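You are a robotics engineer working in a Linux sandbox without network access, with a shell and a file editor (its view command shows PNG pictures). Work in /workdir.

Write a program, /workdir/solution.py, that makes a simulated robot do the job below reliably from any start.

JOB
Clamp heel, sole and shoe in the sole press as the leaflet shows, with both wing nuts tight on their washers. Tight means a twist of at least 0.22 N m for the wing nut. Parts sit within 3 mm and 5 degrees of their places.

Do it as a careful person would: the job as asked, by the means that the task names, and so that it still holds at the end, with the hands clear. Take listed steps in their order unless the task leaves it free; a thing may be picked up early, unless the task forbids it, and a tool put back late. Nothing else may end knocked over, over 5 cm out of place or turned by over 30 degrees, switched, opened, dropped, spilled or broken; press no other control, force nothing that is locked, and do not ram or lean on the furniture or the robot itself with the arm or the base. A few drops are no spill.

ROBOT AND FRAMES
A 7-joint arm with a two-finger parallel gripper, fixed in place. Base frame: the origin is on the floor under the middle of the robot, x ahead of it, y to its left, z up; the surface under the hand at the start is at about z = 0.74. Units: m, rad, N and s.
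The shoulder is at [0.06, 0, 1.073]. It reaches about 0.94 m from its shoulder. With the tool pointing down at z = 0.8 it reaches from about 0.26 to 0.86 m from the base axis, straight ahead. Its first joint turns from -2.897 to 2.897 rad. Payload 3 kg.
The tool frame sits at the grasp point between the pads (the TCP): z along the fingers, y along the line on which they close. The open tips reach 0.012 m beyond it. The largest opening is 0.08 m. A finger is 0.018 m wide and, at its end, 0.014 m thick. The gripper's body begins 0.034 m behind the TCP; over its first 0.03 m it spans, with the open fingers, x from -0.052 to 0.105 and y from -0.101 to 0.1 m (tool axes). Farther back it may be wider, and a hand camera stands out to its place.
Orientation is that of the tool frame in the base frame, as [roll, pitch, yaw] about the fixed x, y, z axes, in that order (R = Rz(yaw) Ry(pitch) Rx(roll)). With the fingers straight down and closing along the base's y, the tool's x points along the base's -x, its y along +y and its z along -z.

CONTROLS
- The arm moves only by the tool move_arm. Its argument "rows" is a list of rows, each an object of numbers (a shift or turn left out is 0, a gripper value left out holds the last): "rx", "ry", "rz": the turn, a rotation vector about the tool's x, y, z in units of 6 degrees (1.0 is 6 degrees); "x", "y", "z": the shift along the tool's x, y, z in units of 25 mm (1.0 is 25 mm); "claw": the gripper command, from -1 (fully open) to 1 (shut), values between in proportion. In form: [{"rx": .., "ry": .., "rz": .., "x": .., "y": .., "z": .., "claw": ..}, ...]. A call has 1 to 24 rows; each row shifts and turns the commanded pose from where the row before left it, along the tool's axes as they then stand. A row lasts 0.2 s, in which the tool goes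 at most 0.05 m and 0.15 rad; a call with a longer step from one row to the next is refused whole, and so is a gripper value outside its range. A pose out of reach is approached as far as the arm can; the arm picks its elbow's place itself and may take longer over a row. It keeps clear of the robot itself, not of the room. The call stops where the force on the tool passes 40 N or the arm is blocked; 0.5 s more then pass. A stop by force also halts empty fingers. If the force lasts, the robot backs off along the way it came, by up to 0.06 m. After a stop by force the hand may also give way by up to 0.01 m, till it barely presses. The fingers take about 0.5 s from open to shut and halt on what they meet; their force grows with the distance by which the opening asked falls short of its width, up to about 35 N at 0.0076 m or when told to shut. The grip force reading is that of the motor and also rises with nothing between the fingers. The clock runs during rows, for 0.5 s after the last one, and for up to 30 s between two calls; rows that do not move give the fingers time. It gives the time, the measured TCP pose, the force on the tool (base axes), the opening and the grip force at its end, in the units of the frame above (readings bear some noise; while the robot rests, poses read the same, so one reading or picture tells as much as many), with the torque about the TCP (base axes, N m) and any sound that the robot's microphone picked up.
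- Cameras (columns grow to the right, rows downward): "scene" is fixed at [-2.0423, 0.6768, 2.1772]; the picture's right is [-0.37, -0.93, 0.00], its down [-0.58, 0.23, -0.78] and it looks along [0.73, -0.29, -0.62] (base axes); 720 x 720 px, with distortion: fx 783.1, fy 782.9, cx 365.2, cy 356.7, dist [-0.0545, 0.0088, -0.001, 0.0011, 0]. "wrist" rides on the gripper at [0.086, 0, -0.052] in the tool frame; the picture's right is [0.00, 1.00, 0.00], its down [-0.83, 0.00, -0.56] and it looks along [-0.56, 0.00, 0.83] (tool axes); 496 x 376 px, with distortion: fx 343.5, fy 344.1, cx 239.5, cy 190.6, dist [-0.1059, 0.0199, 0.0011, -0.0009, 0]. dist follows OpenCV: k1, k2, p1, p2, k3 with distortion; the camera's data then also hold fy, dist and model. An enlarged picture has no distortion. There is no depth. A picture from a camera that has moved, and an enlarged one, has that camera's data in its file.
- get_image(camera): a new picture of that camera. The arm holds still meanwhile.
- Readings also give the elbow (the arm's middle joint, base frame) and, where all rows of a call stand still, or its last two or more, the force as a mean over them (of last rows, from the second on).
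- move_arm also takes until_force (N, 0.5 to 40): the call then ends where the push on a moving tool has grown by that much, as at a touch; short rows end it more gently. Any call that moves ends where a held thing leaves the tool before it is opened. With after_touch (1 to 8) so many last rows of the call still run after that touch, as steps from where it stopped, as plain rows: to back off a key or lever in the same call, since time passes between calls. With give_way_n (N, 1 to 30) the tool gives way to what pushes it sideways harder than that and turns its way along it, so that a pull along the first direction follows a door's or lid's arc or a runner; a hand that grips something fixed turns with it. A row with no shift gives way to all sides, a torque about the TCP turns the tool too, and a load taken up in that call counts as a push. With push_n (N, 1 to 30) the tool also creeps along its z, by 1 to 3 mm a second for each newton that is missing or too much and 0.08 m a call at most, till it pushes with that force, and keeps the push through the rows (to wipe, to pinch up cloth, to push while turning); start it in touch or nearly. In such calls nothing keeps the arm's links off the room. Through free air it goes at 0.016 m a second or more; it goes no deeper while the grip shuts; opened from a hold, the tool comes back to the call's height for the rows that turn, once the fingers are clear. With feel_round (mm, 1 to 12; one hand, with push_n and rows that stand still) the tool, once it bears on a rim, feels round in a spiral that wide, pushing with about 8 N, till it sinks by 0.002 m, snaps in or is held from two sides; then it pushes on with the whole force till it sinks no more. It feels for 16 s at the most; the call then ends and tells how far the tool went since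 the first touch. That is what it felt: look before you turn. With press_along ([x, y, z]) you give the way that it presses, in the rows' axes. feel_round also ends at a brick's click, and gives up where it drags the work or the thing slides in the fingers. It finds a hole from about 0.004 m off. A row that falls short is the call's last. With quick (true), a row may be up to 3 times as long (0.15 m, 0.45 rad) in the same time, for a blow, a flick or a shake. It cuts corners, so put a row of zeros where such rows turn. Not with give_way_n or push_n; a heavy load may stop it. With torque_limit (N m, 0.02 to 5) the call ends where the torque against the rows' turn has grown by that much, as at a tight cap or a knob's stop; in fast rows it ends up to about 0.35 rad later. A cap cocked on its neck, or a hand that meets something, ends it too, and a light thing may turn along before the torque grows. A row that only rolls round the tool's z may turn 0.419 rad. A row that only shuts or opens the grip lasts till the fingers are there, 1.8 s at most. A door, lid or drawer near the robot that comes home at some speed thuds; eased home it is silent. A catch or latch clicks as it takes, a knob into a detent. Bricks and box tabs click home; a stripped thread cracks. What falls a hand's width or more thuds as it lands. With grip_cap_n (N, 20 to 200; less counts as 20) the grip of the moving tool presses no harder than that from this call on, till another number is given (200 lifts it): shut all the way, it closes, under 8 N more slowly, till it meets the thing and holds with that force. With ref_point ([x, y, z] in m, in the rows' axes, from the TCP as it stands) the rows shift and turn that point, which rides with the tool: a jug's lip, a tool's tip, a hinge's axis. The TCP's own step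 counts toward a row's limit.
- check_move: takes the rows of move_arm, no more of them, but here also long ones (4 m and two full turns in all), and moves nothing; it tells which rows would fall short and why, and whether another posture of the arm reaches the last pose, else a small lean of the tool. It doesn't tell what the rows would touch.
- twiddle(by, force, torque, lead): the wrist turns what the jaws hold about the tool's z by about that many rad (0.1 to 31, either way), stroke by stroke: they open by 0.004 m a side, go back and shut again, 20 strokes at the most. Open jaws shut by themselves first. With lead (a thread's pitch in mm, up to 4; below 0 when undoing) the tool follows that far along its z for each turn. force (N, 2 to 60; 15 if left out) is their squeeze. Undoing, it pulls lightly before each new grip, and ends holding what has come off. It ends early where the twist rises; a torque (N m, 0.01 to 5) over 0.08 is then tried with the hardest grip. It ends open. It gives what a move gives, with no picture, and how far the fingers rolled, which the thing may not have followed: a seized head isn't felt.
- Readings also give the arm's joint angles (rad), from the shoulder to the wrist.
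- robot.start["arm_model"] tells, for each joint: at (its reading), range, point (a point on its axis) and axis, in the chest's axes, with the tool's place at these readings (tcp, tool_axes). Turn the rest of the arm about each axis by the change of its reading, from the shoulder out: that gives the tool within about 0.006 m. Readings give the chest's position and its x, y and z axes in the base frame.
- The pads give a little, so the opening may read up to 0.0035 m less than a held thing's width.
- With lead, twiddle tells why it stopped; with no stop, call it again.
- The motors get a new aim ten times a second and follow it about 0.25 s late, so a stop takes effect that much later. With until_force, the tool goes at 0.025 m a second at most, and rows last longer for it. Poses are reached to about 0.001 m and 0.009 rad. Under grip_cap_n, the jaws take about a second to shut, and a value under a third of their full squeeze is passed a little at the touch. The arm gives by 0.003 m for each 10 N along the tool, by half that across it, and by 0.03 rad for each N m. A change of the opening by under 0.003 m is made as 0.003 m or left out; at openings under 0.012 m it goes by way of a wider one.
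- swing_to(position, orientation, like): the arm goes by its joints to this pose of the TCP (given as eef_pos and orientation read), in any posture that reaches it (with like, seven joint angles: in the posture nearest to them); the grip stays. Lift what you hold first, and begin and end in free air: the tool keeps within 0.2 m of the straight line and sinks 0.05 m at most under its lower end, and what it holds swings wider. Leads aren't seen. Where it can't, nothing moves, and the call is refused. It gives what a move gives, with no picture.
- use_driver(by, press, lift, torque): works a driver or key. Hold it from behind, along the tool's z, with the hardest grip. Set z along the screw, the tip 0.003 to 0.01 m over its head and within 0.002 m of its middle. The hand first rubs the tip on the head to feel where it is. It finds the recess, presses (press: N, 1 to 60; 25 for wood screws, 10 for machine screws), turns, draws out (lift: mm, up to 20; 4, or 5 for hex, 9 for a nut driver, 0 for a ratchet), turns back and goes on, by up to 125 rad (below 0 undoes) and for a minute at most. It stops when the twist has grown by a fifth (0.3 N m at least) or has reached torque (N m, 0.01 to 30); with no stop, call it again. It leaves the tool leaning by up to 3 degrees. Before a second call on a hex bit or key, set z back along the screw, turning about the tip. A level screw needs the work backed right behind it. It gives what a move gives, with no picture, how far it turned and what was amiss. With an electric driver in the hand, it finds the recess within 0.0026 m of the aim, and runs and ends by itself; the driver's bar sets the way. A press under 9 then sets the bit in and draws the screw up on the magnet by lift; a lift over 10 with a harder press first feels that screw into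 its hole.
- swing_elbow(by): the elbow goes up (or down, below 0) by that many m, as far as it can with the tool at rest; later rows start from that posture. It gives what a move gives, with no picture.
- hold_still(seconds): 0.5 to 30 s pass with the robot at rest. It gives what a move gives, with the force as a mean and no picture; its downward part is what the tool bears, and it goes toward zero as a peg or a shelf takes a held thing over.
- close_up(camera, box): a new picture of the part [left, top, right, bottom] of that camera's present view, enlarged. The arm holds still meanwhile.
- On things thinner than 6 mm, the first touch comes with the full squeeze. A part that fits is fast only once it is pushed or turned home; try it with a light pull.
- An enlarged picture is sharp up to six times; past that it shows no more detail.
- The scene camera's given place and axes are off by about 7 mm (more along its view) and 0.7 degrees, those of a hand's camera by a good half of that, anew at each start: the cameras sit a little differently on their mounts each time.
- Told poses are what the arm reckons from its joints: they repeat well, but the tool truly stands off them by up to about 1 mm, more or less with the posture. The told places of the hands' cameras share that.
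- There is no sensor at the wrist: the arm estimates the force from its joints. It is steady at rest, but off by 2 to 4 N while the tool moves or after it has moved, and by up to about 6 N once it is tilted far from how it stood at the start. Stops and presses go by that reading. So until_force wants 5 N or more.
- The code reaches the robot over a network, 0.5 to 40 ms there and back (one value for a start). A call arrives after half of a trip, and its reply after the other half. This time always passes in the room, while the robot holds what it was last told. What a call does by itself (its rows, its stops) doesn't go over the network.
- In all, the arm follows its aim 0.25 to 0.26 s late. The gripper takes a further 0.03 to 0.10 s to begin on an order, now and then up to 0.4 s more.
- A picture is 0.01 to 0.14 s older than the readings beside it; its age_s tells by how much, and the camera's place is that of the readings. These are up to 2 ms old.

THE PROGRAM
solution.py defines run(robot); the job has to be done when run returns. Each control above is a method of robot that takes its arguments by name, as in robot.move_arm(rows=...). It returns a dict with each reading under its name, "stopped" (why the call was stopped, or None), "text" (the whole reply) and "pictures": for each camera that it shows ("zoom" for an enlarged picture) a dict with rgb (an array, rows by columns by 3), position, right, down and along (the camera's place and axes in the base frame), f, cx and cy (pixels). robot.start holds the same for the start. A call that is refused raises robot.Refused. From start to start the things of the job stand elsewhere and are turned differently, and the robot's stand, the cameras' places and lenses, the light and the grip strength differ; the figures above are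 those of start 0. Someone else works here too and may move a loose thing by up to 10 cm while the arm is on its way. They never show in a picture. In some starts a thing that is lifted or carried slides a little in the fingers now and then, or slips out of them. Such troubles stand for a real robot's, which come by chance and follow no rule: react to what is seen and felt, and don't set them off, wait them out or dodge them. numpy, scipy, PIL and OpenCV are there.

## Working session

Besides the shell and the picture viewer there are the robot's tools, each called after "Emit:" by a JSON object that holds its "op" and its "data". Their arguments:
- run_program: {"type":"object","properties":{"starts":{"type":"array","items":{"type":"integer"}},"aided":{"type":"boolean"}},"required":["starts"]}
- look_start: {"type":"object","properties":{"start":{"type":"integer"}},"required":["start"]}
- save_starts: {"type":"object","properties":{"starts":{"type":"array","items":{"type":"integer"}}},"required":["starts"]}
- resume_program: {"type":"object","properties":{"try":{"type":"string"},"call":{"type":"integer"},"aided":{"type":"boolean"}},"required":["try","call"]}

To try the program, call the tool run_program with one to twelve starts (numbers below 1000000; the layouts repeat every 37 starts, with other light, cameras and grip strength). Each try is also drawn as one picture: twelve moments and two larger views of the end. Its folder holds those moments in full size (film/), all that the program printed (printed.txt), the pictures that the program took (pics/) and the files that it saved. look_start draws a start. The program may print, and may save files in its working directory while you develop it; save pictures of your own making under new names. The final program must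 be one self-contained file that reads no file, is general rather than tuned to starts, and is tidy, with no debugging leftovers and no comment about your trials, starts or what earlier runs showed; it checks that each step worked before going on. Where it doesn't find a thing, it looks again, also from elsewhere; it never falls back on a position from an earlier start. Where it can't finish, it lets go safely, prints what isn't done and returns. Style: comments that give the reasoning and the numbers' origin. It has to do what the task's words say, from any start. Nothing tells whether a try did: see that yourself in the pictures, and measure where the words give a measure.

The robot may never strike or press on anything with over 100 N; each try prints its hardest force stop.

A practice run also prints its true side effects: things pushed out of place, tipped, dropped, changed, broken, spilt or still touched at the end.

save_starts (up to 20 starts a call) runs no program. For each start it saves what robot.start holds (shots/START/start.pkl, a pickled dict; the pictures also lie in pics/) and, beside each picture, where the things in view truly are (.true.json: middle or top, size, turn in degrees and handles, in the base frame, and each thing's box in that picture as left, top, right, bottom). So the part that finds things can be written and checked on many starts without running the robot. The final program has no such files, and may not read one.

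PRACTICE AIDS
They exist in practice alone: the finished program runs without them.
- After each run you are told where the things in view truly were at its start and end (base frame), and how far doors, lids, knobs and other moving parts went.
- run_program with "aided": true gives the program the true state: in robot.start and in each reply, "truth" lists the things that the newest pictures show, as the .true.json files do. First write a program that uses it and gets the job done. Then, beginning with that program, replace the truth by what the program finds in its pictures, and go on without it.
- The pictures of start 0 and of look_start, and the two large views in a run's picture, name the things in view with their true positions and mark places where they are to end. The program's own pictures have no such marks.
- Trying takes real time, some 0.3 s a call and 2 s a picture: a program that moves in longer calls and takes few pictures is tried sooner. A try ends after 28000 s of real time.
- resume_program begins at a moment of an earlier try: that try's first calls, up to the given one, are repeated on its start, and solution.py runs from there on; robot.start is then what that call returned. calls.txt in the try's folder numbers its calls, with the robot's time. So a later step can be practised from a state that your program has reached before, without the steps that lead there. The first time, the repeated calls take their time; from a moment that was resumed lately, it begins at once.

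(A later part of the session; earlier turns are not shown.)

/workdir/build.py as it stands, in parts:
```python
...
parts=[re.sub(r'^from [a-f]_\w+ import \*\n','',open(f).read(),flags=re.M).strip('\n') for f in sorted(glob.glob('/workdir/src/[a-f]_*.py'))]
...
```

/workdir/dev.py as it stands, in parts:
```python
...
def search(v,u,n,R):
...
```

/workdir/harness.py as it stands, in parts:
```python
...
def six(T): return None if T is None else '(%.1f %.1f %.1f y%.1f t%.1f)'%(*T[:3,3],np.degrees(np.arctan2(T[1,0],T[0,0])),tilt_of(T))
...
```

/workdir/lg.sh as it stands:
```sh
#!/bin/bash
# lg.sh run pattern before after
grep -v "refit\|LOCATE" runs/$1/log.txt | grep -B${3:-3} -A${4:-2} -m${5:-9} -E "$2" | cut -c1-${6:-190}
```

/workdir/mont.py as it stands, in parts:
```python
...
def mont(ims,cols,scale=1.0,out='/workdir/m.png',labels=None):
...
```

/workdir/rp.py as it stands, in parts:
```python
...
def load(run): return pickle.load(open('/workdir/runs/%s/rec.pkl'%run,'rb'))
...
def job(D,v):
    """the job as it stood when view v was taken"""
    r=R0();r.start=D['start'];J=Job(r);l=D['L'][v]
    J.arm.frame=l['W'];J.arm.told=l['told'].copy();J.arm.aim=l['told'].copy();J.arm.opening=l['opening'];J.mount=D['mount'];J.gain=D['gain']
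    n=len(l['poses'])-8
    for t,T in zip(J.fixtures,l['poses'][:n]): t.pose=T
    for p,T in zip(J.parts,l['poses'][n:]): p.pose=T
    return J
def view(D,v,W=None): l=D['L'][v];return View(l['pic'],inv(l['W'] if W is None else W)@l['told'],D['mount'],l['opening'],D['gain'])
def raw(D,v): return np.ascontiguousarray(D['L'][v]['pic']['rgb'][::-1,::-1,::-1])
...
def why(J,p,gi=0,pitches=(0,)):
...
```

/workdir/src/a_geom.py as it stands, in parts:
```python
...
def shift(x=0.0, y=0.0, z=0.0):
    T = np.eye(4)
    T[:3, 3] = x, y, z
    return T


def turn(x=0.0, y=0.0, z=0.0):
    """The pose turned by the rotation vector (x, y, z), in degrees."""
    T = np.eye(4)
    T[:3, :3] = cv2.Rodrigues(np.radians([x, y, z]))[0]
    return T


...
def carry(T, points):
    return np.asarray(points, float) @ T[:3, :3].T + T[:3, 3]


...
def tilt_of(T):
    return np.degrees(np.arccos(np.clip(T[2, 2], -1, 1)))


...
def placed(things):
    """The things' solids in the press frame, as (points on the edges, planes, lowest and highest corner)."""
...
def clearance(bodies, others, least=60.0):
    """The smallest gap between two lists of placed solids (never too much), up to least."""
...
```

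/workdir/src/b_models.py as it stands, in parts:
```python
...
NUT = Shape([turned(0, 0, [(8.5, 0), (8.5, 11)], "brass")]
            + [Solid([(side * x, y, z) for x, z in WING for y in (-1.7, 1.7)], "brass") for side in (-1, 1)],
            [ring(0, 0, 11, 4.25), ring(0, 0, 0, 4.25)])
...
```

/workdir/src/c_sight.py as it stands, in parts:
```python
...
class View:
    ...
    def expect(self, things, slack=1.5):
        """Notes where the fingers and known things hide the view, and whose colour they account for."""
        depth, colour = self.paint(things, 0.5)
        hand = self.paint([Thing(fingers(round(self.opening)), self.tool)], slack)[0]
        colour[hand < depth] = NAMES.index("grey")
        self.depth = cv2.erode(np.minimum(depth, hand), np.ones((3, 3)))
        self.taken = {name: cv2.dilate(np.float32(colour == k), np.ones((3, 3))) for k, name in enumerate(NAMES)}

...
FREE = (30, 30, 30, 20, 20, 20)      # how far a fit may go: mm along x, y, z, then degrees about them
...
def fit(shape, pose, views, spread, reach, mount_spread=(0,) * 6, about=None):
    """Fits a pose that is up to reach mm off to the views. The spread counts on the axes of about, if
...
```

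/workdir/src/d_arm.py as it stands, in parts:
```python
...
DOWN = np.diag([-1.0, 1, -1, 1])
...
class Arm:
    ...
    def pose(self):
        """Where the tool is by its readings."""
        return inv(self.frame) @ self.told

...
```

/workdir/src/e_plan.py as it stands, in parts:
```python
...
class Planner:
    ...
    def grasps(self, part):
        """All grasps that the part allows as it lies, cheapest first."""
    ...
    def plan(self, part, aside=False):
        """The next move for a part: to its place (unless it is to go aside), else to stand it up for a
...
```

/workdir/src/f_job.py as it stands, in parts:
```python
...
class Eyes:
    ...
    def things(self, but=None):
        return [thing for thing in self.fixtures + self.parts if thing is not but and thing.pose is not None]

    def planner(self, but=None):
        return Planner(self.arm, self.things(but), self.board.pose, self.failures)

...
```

```bash
cd /workdir && export OMP_NUM_THREADS=1 OPENBLAS_NUM_THREADS=1; cat mont.py dv.py d7.py; for s in 6 8 9 15 16 18 19 21; do echo == $s; grep -E "DROP" runs/021_start$s/log.txt | cut -c1-70 | tr '\n' ';'; echo; grep inspect runs/021_start$s/log.txt | tail -1 | cut -c1-170; done
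```

```text
import sys,cv2,numpy as np
def mont(ims,cols,scale=1.0,out='/workdir/m.png',labels=None):
    ims=[cv2.imread(i) if isinstance(i,str) else i for i in ims]
    h=max(i.shape[0] for i in ims);w=max(i.shape[1] for i in ims)
    rows=(len(ims)+cols-1)//cols
    M=np.zeros((rows*h,cols*w,3),np.uint8)
    for k,i in enumerate(ims):
        if i.ndim==2: i=cv2.cvtColor(i,cv2.COLOR_GRAY2BGR)
        M[k//cols*h:k//cols*h+i.shape[0],k%cols*w:k%cols*w+i.shape[1]]=i
        if labels: cv2.putText(M,str(labels[k]),(k%cols*w+4,k//cols*h+int(16/min(scale,1))),0,0.5/min(scale,1),(0,255,255),1 if scale>0.7 else 2)
    cv2.imwrite(out,cv2.resize(M,None,fx=scale,fy=scale,interpolation=cv2.INTER_AREA if scale<1 else cv2.INTER_CUBIC))
if __name__=='__main__':
    f=sys.argv[3:]
    mont(f,int(sys.argv[1]),float(sys.argv[2]),labels=[x.split('/')[-1][:-4] for x in f])
import sys,pickle,glob,time
sys.path.insert(0,'/workdir/src')
from c_sight import *
from d_arm import CAMERA
from mont import mont
np.set_printoptions(precision=2,suppress=True,linewidth=170)
def surveys(only=None):
    for f in sorted(glob.glob('runs/00[89]*/rec.pkl'),key=lambda f:int(f.split('start')[1].split('/')[0])):
        s=int(f.split('start')[1].split('/')[0])
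        if only and s not in only: continue
        D=pickle.load(open(f,'rb'));D['s']=s
        r=inv(D['W'])[:3,3]; r2=np.round((r[:2]-[-10,-542])/50)*50+[-10,-542]
        D['W']=D['W']@shift(*(r[:2]-r2),-0.3)
        yield D
def truth(D,name):
    return [(carry(inv(D['W']),np.multiply(t['centre'],1000)),wrap(t['yaw']-yaw_of(D['W'])),t['tilt']) for t in D['things'] if t['name'].endswith(name)]
PAL=dict(wood=(110,110,110),tan=(0,140,255),brass=(255,0,255),yellow=(0,255,255),brown=(30,50,110),red=(0,0,255),green=(0,170,0),grey=(255,200,160))
def classes(v): return np.ascontiguousarray(sum(v.share[k][...,None]*np.array(c) for k,c in PAL.items()).astype(np.uint8)[::-1,::-1])
def draw(v,items,sc=1):
    im=cv2.resize(np.clip(v.image[:,:,::-1],0,255).astype(np.uint8),None,fx=sc,fy=sc)
    for sh,T in items:
        P,o,f,w=v.match(sh,T,2,False)
        for u,k in zip(v.project(P)[0],(abs(f)<0.7)&(w>0)): cv2.circle(im,tuple(np.round(((u+0.5)*sc-0.5)*16).astype(int)),8,(0,255,0) if k else (255,0,255),-1,cv2.LINE_AA,4)
    return np.ascontiguousarray(im[::-1,::-1])
def six(T): return np.r_[T[:3,3],rotvec(T)]
def mk(D,tag,W,mount,gain): return [View(l['pic'],inv(W)@l['told'],mount,l.get('opening',80),gain) for l in D['L'] if l['tag']==tag]
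from rp import *
from t5 import desc
import os
def scene(r):
    D=load(r);I=[i for i,l in enumerate(D['L']) if l['tag']=='survey'][:4];J=job(D,I[-1]+1)
    for p in J.parts:
        if p.pose is not None and tilt_of(p.pose)<6:
            p.pose=upright(p.pose);p.pose[2,3]=min((-9,0,8,56),key=lambda z:abs(z-p.pose[2,3]))
    return J
if __name__=='__main__':
  ims=[]
  for r in sys.argv[1:]:
    J=scene(r);print(r)
    R=J.planner().relief(0.1);im=cv2.resize(cv2.cvtColor(np.clip(R.T*1.6+40,0,255).astype(np.uint8),cv2.COLOR_GRAY2BGR),None,fx=6,fy=6,interpolation=0)
    px=lambda T:tuple(((T[:2,3]-GRID[0,0])/CELL*6+3).astype(int).tolist())
    for p,up in [(J.parts[3],1)]+[(p,0) for p in J.parts]:
        for k in range(3):
            if p.pose is None or up and tilt_of(p.pose)<30: break
            pl=J.planner(p);plan=pl.plan(p);d=plan.rest is None
            if not plan.grasp: print('  NOPLAN',p.name,six(p.pose));break
            g,T=plan[1:3];a=shift(z=20)@p.pose@g.pose;b=shift(z=(p.drop_in if d else 12)+8)@T@g.pose
            t=time.time();ld=Thing(p.shape,inv(g.pose));path=pl.route(a,b,g.width,ld);t=time.time()-t
            fine=[a]
            for X in path: fine+=J.arm.between(fine[-1],X,31)
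            print('  ',p.name[:6],'direct' if d else 'detour t%.0f'%tilt_of(T),desc(J,a),desc(J,b),'%.2fs'%t,'rows',len(fine),'room %.0f'%min(pl.room(X,g.width,ld) for X in fine[2:-2]),'unreach',sum(not J.arm.reaches(X) for X in fine),[int(carry(X@ld.pose,p.shape.corners)[:,2].min()) for X in fine[::3]])
            for A,B in zip(fine,fine[1:]): z=carry(B@ld.pose,p.shape.corners)[:,2].min();cv2.line(im,px(A),px(B),(0,int(np.clip(400-3*z,0,255)),int(np.clip(3*z-60,0,255))),2)
            p.pose=T if d else plan.rest
            if d: break
        if not up: p.pose=p.goal
    ims.append(np.ascontiguousarray(im[::-1]))
  mont(ims,2,0.7)
== 6
#47 96s v17 DROP put heel [ 76.2  42.9 111.6];#108 221s v33 DROP put sole [-310.9 -112.7   97.7];#173 355s v49 DROP put shoe [-73.1 -70.  115.4];
#346 771s v127 inspect shoe True 0.85 (-63.0 -90.8 8.3 y11.1 t12.4) truth-[0.9 0.7 0.3] y11 t11
== 8
#43 91s v15 DROP put heel [274.3 -90.2  35.5];#105 221s v31 DROP put sole [-200.3 -113.4   97.5];#169 350s v47 DROP put shoe [-68.  -51.8 101.8];
#327 736s v121 inspect shoe False 0.34 None truly [([-49.0, -110.0, 22.0], -5, 116)]
== 9
#51 93s v16 DROP put heel [244.8  77.  105.2];#143 269s v37 DROP put sole [-278.2 -132.8   97.3];
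#318 709s v114 inspect sole True 0.91 (-313.6 -106.8 4.7 y103.1 t2.3) truth-[-0.2 -0.6 -0.7] y103 t2
== 15
#43 91s v15 DROP put heel [260.2 -73.2  45.9];#105 222s v31 DROP put sole [-105.4 -133.9  103.5];
#271 651s v108 inspect sole True 0.96 (-108.1 -112.7 7.1 y16.4 t10.7) truth-[-1.4  0.8  0.1] y16 t11
== 16
#43 90s v15 DROP put heel [ 41.  -48.5 117.5];
#203 534s v92 inspect heel True 0.84 (31.5 -120.6 -0.2 y-38.4 t0.0) truth-[-0.4 -1.1  0.3] y-36 t180
== 18
#47 96s v17 DROP put heel [258.2 -85.8  43.6];#109 226s v33 DROP put sole [-95.1  12.5 170.9];#184 372s v55 DROP put shoe [-235.7 -131.7  125.8];#275 543s v77 DROP put bar [  7.6 -96.1 100.7];#438 877s v122 DROP put washer at the heel [ 217.7 -107.9   35.6];
#634 1320s v202 inspect washer at the heel True 0.81 (-24.2 -38.5 13.8 y23.8 t0.0) truth-[ 1.4  0.1 -0.1] y2 t0
== 19
#45 96s v16 DROP put heel [345.6 -71.4  45.3];#111 229s v32 DROP put sole [-296.8   -0.9   84.6];
#279 667s v109 inspect sole True 0.89 (-323.2 6.2 5.9 y75.8 t9.0) truth-[1.3 0.1 0.3] y76 t9
== 21
#43 85s v15 DROP put heel [265.  -95.9  98.5];#105 212s v31 DROP put sole [-347.3 -110.5   74.2];#170 346s v47 DROP put shoe [-145.9  -89.1  127.5];
#351 773s v124 inspect shoe True 0.80 (-107.5 -106.0 7.7 y18.7 t9.0) truth-[ 0.3 -0.4  0.3] y19 t8
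```

```bash
cd /workdir && export OMP_NUM_THREADS=1 OPENBLAS_NUM_THREADS=1; cat > e2.py <<'E'
from rp import *
ims=[];lab=[]
for s in (6,21,8,9,19,15,16,18):
    D=load('021_start%d'%s);I=[i for i,l in enumerate(D['L']) if l['tag'].startswith('inspect')]
    for i in (I[-3],I[-1]): ims.append(raw(D,i));lab.append('%d v%d'%(s,i))
print(ims[0].shape)
mont(ims,4,0.62 if ims[0].shape[1]<700 else 0.45,labels=lab)
E
python e2.py; ./lg.sh 021_start18 "DROP put washer" 0 22 1 150
```

```text
(375, 496, 3)
#438 877s v122 DROP put washer at the heel [ 217.7 -107.9   35.6]
#439 878s v122   travel failed (-9.6 -376.6 144.7 y-19.2 t0.3) [ 217.6 -107.5   35.7] h82.4 F[ 0.  -1.1  0.9] M-0.07 o80.0 q3 -0.0 [0.215, 0.602, -0.0
#439 878s v122   down (217.6 -107.5 27.1 y-97.6 t0.3) [ 217.6 -107.5   35.7] h82.4 F[ 0.  -1.1  0.9] M-0.07 o80.0 q3 -0.0
Trying again: a move was forced drop.
#449 894s v126   fixtures (0.0 0.0 0.0 y0.0 t0.0) (-0.0 0.0 0.0 y-0.0 t0.0)
#449 894s v126   fitted 4 4 0.92
#449 894s v126 survey [[-88, 0], [1, 1], [1, 0], [0, 0], [269, -104], [345, 11], [412, -163], None]
#455 914s v129 inspect washer at the heel True 0.84 (269.2 -104.9 0.1 y-76.5 t0.0) truth-[ 0.7  0.  -0.4] y10 t0
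#455 914s v129 pick w26 c10 tw51 ln0 tips
Trying again: the fingers missed the washer at the heel.
#476 947s v134   fixtures (0.0 0.0 0.0 y0.0 t0.0) (-0.0 0.0 0.0 y-0.0 t0.0)
#476 947s v134   fitted 4 4 0.88
#476 947s v134 survey [[-88, 0], [1, 1], [1, 0], [0, 0], [177, -122], [345, 11], [411, -163], None]
#482 966s v137 inspect washer at the heel True 0.84 (177.8 -122.8 -0.1 y98.3 t0.0) truth-[ 1.6 -0.4 -0.2] y11 t0
#482 966s v137 pick w26 c11 tw20 ln0 tips
#494 986s v138   picked [-0.  -0.2 -0.1] [ 177.5 -123.4   24.3] h78.4 F[0.2 0.3 0.1] M-0.13 o23.2 q3 0.0
#494 986s v138 put (-150.0 0.0 132.8 y83.2 t0.0) ln0
   #495 STOP stopped in row 15: the held thing left the tool; the commanded pose is now the measured one
#495 989s v138   travel failed (34.9 -124.7 23.6 y-0.1 t0.2) [-27.4 -33.7 160.7] h63.3 F[-1.   0.   0.3] M-0.09 o0.0 q3 0.1 [0.529, 0.295, 0.103, 2.13
#495 989s v138   down (-27.4 -33.7 148.2 y83.3 t0.2) [-27.4 -33.7 160.7] h63.3 F[-1.   0.   0.3] M-0.09 o0.0 q3 0.1
Trying again: a move was stopped in row 15: the held thing left the tool.
#505 1005s v142   fixtures (0.0 0.0 0.0 y0.0 t0.0) (-0.0 0.0 0.0 y-0.0 t0.0)
#505 1005s v142   fitted 4 4 0.90
```

View /workdir/m.png

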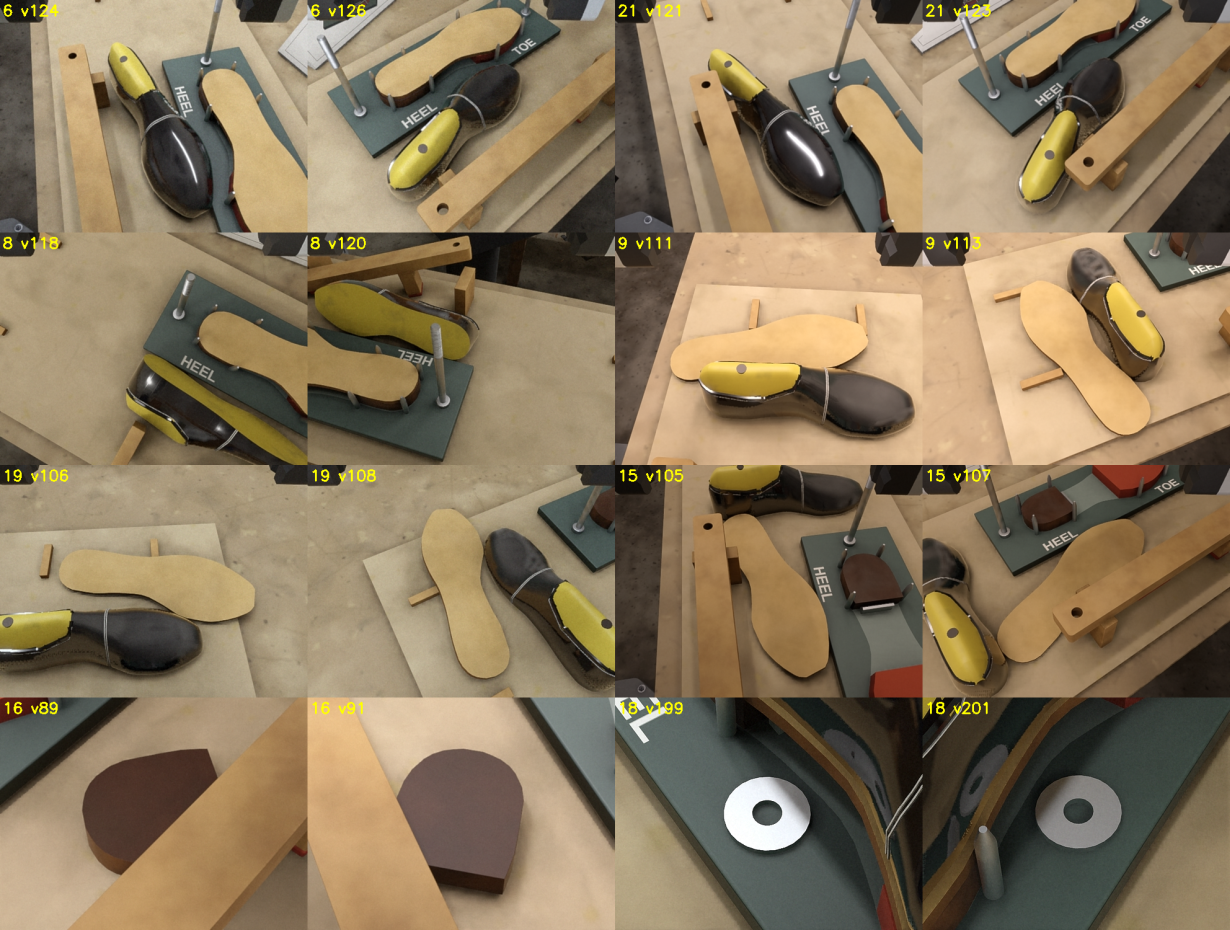

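```bash
cd /workdir && cat > e3.py <<'E'
import glob,re,collections
P=collections.Counter();S=collections.Counter();per=[]
for f in sorted(glob.glob('runs/0*/log.txt')):
    cur=None;n=0;L=open(f).read().splitlines();ev=[]
    for i,l in enumerate(L):
        m=re.search(r'LOCATE (\w+)',l)
        if m: cur=m.group(1)
        if ' picked ' in l: P[cur]+=1
        if 'STOP' in l and 'left the tool' in l and 'DROP' not in L[i+1]:
            S[cur]+=1;m=re.search(r'\) \[([^\]]*)\]',L[i+1]);ev.append((cur,m and [round(float(x)) for x in m.group(1).split()]))
    if ev: print(f.split('/')[1],ev)
    per.append(len(ev))
print(P,S,collections.Counter(per))
E
python e3.py; grep -h "inspect heel" runs/021*/log.txt | sed 's/.*truth//' | awk '{print $NF}' | sort | uniq -c
```

```text
017_start17 [('shoe', None)]
017_start2 [('wing', None)]
018_start1 [('wing', [287, -176, 40]), ('wing', [304, -115, 109])]
018_start24 [('sole', [-340, -68, 99])]
018_start28 [('wing', [140, -137, 116])]
018_start7 [('washer', [231, 20, 150])]
019_start12 [('sole', None), ('bar', [8, -59, 161]), ('shoe', None)]
019_start14 [('bar', [-9, -110, 120]), ('wing', [48, -171, 35]), ('wing', [269, 66, 26]), ('wing', [306, -82, 59]), ('wing', [166, -103, 66])]
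019_start5 [('heel', [241, -44, 56])]
019_start7 [('shoe', [-283, -117, 80])]
021_start18 [('shoe', [2, -136, 92]), ('washer', [-27, -34, 161])]
Counter({'wing': 50, 'heel': 46, 'shoe': 46, 'bar': 45, 'washer': 37, 'sole': 32}) Counter({'wing': 8, 'shoe': 4, 'sole': 2, 'washer': 2, 'bar': 2, 'heel': 1}) Counter({0: 21, 1: 7, 2: 2, 3: 1, 5: 1})
     17 t0
      2 t10
      1 t13
     11 t180
      1 t7
      3 t8
```

```bash
cd /workdir && grep -n "left the tool\|force on the tool changed" runs/022_start23/calls.txt | head -20 | cut -c1-200; sed -n 70,76p runs/022_start23/calls.txt | cut -c1-200; ./lg.sh 021_start16 "inspect heel" 0 0 3
```

```text
70 142.7 s close_up
71 146.1 s move_arm
72 146.2 s close_up
73 149.4 s move_arm
74 149.4 s close_up
75 152.1 s move_arm
76 155.6 s move_arm
#31 69s v14 inspect heel True 0.84 (244.8 7.0 8.2 y-8.9 t0.0) truth-[-0.6  0.5 -0.1] y-9 t0
--
#60 134s v22 inspect heel True 0.85 (31.6 -120.4 -0.3 y-39.0 t0.0) truth-[-0.6 -1.3  0.4] y-36 t180
--
#74 175s v29 inspect heel True 0.84 (31.5 -120.5 -0.1 y-39.4 t0.0) truth-[-0.5 -1.2  0.2] y-36 t180
```

```bash
cd /workdir && export OMP_NUM_THREADS=1 OPENBLAS_NUM_THREADS=1; cat > e2.py <<'E'
from rp import *
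D=load('021_start16');I=[12,13,14,20,21,22]+[i for i,l in enumerate(D['L']) if l['tag'].startswith('inspect')][-12:][::4]
mont([raw(D,i) for i in I],3,0.8,labels=I)
E
python e2.py; ls pics | head -30; ls runs/022_start23/pics | grep png | tr '\n' ' ' | sed 's/_zoom.png//g' | cut -c1-400
```

```text
000_scene.png 000_wrist.png 004 007 009 012 014 017 019 022 024 032 034 037 039 042 045 047 050 054 070 080 083 085 088 090 092 096 113 115 117 120 124 126 128 133 151 154 156 158 162 164 166 171 188 191 193 195 199 201 203 207 225 227 229 231 235 237 239 243 259 261 264 266 269 271 274 278 290 299 301 303 305 308 310 313 325 334 336 338 340 342 345 347 350 360 370 372 374 376 378 380 383 385 387 
```

View /workdir/m.png

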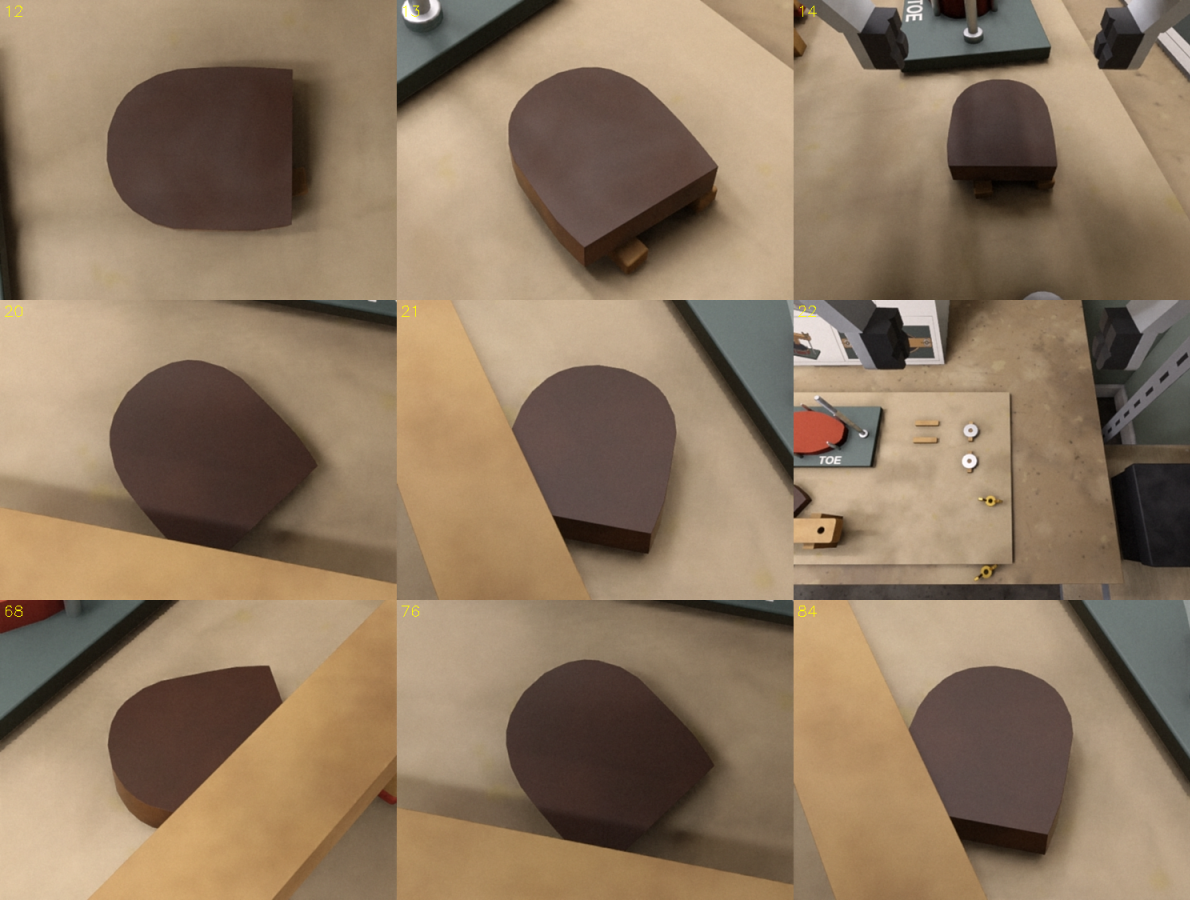

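```bash
cd /workdir && P=runs/022_start23/pics; python mont.py 4 0.6 $P/096_zoom.png $P/124_zoom.png $P/126_zoom.png $P/133_zoom.png $P/162_zoom.png $P/171_zoom.png $P/201_zoom.png $P/207_zoom.png $P/237_zoom.png $P/243_zoom.png $P/271_zoom.png $P/278_zoom.png; sed -n 133,152p runs/022_start23/calls.txt | tr '\n' ';'
```

```text
133 274.8 s close_up;134 278.4 s move_arm;135 278.5 s close_up;136 282.1 s move_arm;137 282.1 s close_up;138 284.6 s move_arm;139 290.0 s move_arm;140 291.4 s move_arm;141 291.4 s close_up;142 292.5 s move_arm;143 295.4 s move_arm;144 296.4 s move_arm;145 297.3 s move_arm;146 298.2 s move_arm;147 300.6 s move_arm;148 302.7 s move_arm;149 303.9 s move_arm;150 305.0 s move_arm;151 306.6 s move_arm;152 310.3 s move_arm;
```

View /workdir/m.png

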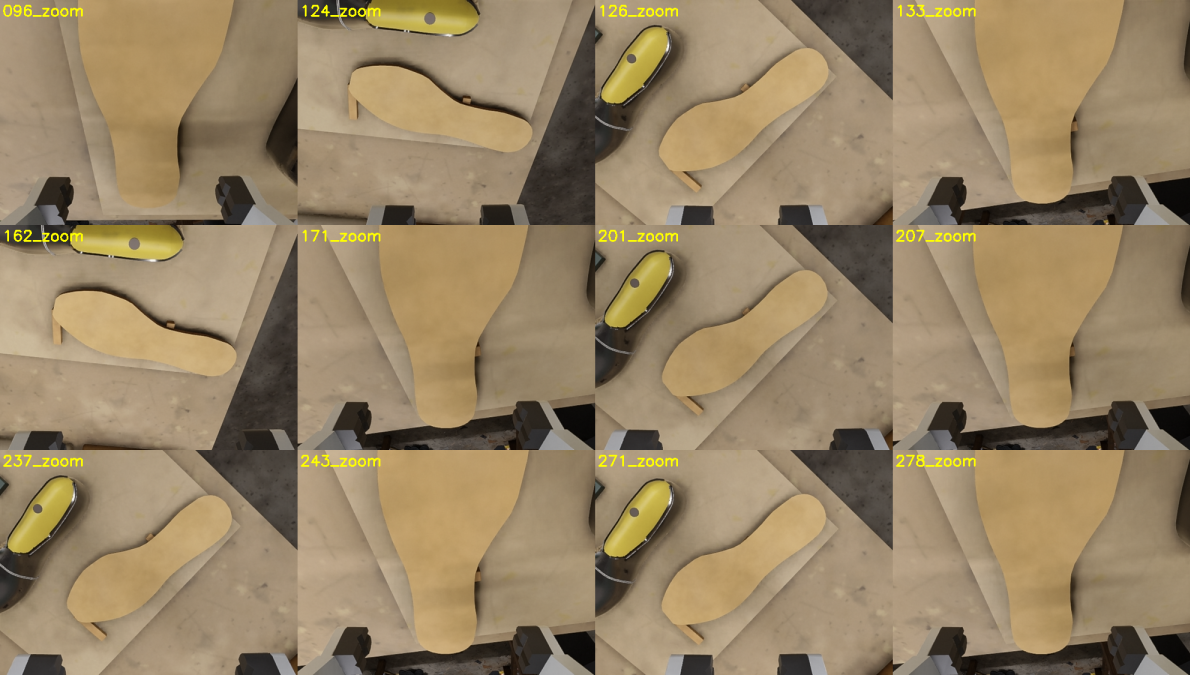

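```bash
cd /workdir && export OMP_NUM_THREADS=1 OPENBLAS_NUM_THREADS=1; cat > cases.py <<'E'
from rp import *
def last(run,k):
    D=load(run);I=[i for i,l in enumerate(D['L']) if l['tag'].startswith('inspect')];i=I[-1]
    J=job(D,i);p=J.parts[k];V=[view(D,j,D['L'][i]['W']) for j in I[-3:]]
    for q in J.parts[:k]: q.fitted=True
    for v in V: v.expect(J.things(but=p))
    p.pose=fit(p.shape,p.pose,V,FREE,4);return J,p
def far(sign=1,yaw=186,x=344,y=123,t=118.5):
    D=load('021_start18');J=job(D,len(D['L'])-1)
    for q in J.parts[:7]: q.pose=q.goal;q.fitted=True
    p=J.parts[7];A=turn(z=yaw)@turn(x=sign*t);p.pose=shift(x,y,-9-carry(A,NUT.corners)[:,2].min())@shift(*-carry(A,NUT.middle)[:2])@A;return J,p
CASES=dict(s6=('021_start6',2),s21=('021_start21',2),s9=('021_start9',1),s19=('021_start19',1),s15=('021_start15',1),s16=('021_start16',0),s18=('021_start18',4))
E
cat > e4.py <<'E'
from cases import *
for n,c in CASES.items():
    J,p=last(*c);print(n,p.name,six(p.pose),len(J.planner(p).grasps(p)))
    for q in J.parts:
        if q is not p and not q.fitted and q.pose is not None and clearance(placed([q]),placed([p]),200)<100:
            T=q.pose;q.pose=None;g=J.planner(p).grasps(p);q.pose=T;print('    without',q.name,len(g),'own',len(J.planner(q).grasps(q)))
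for s in (1,-1):
    J,p=far(s);P=J.planner(p);G=P.grasps(p);t=time.time();print(s,six(J.leaflet.pose),len(G),[(round(g.cost),g.width,round(tilt_of(p.pose@g.pose@DOWN))) for g in G[:6]],P.plan(p).cost,time.time()-t)
    why(J,p,1,range(-180,180,10)) if not G else 0
E
python e4.py | grep -v ^goal
```

```text
s6 shoe (-66.1 -91.2 6.6 y11.4 t12.4) 0
    without bar 6 own 29
s21 shoe (-107.5 -106.0 7.7 y18.7 t9.0) 0
    without bar 0 own 29
s9 sole (-313.6 -106.8 4.7 y103.1 t2.3) 0
    without shoe 16 own 7
    without bar 0 own 29
s19 sole (-323.2 6.2 6.1 y75.8 t9.0) 0
    without shoe 20 own 6
s15 sole (-108.1 -112.7 7.5 y16.4 t10.7) 0
    without shoe 0 own 8
    without bar 2 own 28
    without wing nut at the toe 0 own 4
s16 heel (31.3 -120.4 -0.6 y-38.3 t0.9) 0
    without bar 18 own 29
s18 washer at the heel (-24.2 -38.5 13.8 y157.8 t0.5) 0
1 (69.6 268.5 -9.0 y-12.9 t0.0) 0 [] inf 0.41414833068847656
here 0 70 tw218 [0, 0, 0] f-5.6 hand-44.9 self29.7 out[-49, -48, -26] straininf
here 0 80 tw218 [0, 0, 0] f-5.3 hand-36.4 self27.1 out[-39, -42, -18] straininf
here 0 90 tw218 [0, 0, 0] f-4.6 hand-24.3 self30.0 out[-26, -25, 12] straininf
here 0 100 tw218 [0, 0, 0] f-3.7 hand-7.1 self27.1 out[-5, 0, 23] straininf
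here 0 110 tw218 [0, 0, 0] f-2.5 hand8.0 self23.0 out[13, 22, 28] straininf
here 0 120 tw218 [0, 0, 0] f-1.4 hand15.7 self23.7 out[12, 37, 31] straininf
here 0 130 tw218 [0, 0, 0] f-2.9 hand20.9 self21.0 out[10, 40, 37] straininf
here 0 140 tw218 [0, 0, 0] f-4.0 hand23.0 self21.9 out[8, 38, 60] straininf
here 0 150 tw218 [0, 0, 0] f-4.9 hand10.9 self19.3 out[7, 33, 60] straininf
here 0 160 tw218 [0, 0, 0] f-5.4 hand-1.6 self18.0 out[4, 27, 60] straininf
here 0 170 tw218 [0, 0, 0] f-5.6 hand-5.2 self18.8 out[-3, 12, 60] straininf
here 180 -170 tw38 [1, 1, 1] f-5.6 hand-20.4 self18.8 out[-20, -7, 60] straininf
here 180 -160 tw38 [1, 1, 1] f-5.4 hand-18.2 self18.0 out[-10, 6, 60] straininf
here 180 -150 tw38 [0, 1, 1] f-4.9 hand-11.4 self19.3 out[2, 33, 60] straininf
here 180 -140 tw38 [0, 1, 1] f-4.0 hand4.0 self21.9 out[8, 38, 60] straininf
here 180 -130 tw38 [0, 0, 0] f-2.9 hand20.9 self21.0 out[10, 42, 56] straininf
here 180 -120 tw38 [0, 0, 0] f-1.4 hand15.7 self23.7 out[12, 37, 44] straininf
here 180 -110 tw38 [0, 0, 0] f-2.5 hand8.0 self23.0 out[13, 22, 40] straininf
here 180 -100 tw38 [0, 0, 0] f-3.7 hand-7.1 self27.1 out[-5, 0, 30] straininf
here 180 -90 tw38 [0, 0, 0] f-4.6 hand-24.3 self30.0 out[-26, -25, 12] straininf
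here 180 -80 tw38 [0, 0, 0] f-5.3 hand-36.4 self27.1 out[-39, -42, -18] straininf
here 180 -70 tw38 [0, 0, 0] f-5.6 hand-44.9 self29.7 out[-49, -48, -26] straininf
-1 (69.6 268.5 -9.0 y-12.9 t0.0) 0 [] inf 0.38393092155456543
here 0 -170 tw218 [0, 0, 0] f-5.6 hand-44.3 self18.8 out[-49, -49, -27] straininf
here 0 -160 tw218 [0, 0, 0] f-5.4 hand-38.2 self18.0 out[-42, -46, -21] straininf
here 0 -150 tw218 [0, 0, 0] f-4.9 hand-25.5 self19.3 out[-26, -26, 7] straininf
here 0 -140 tw218 [0, 0, 0] f-4.0 hand-8.2 self21.9 out[-6, -3, 24] straininf
here 0 -130 tw218 [0, 0, 0] f-2.9 hand7.1 self21.0 out[10, 19, 28] straininf
here 0 -120 tw218 [0, 0, 0] f-1.4 hand18.2 self23.7 out[8, 37, 31] straininf
here 0 -110 tw218 [0, 0, 0] f-2.5 hand23.5 self23.0 out[6, 40, 34] straininf
here 0 -100 tw218 [0, 0, 0] f-3.7 hand22.2 self27.1 out[4, 39, 56] straininf
here 0 -90 tw218 [0, 0, 0] f-4.6 hand14.6 self30.0 out[3, 35, 60] straininf
here 0 -80 tw218 [0, 0, 0] f-5.3 hand2.2 self27.1 out[1, 29, 60] straininf
here 0 -70 tw218 [0, 0, 0] f-5.6 hand-4.0 self29.7 out[-2, 18, 60] straininf
here 180 70 tw38 [1, 1, 1] f-5.6 hand-19.8 self29.7 out[-20, -7, 60] straininf
here 180 80 tw38 [1, 1, 1] f-5.3 hand-11.5 self27.1 out[-10, 15, 60] straininf
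here 180 90 tw38 [0, 1, 1] f-4.6 hand-7.8 self30.0 out[3, 35, 60] straininf
here 180 100 tw38 [0, 1, 1] f-3.7 hand9.2 self27.1 out[4, 39, 60] straininf
here 180 110 tw38 [0, 0, 0] f-2.5 hand23.5 self23.0 out[6, 43, 55] straininf
here 180 120 tw38 [0, 0, 0] f-1.4 hand18.2 self23.7 out[8, 38, 45] straininf
here 180 130 tw38 [0, 0, 0] f-2.9 hand7.1 self21.0 out[10, 19, 40] straininf
here 180 140 tw38 [0, 0, 0] f-4.0 hand-8.2 self21.9 out[-6, -3, 30] straininf
here 180 150 tw38 [0, 0, 0] f-4.9 hand-25.5 self19.3 out[-26, -26, 7] straininf
here 180 160 tw38 [0, 0, 0] f-5.4 hand-38.2 self18.0 out[-42, -46, -21] straininf
here 180 170 tw38 [0, 0, 0] f-5.6 hand-44.3 self18.8 out[-49, -49, -27] straininf
```

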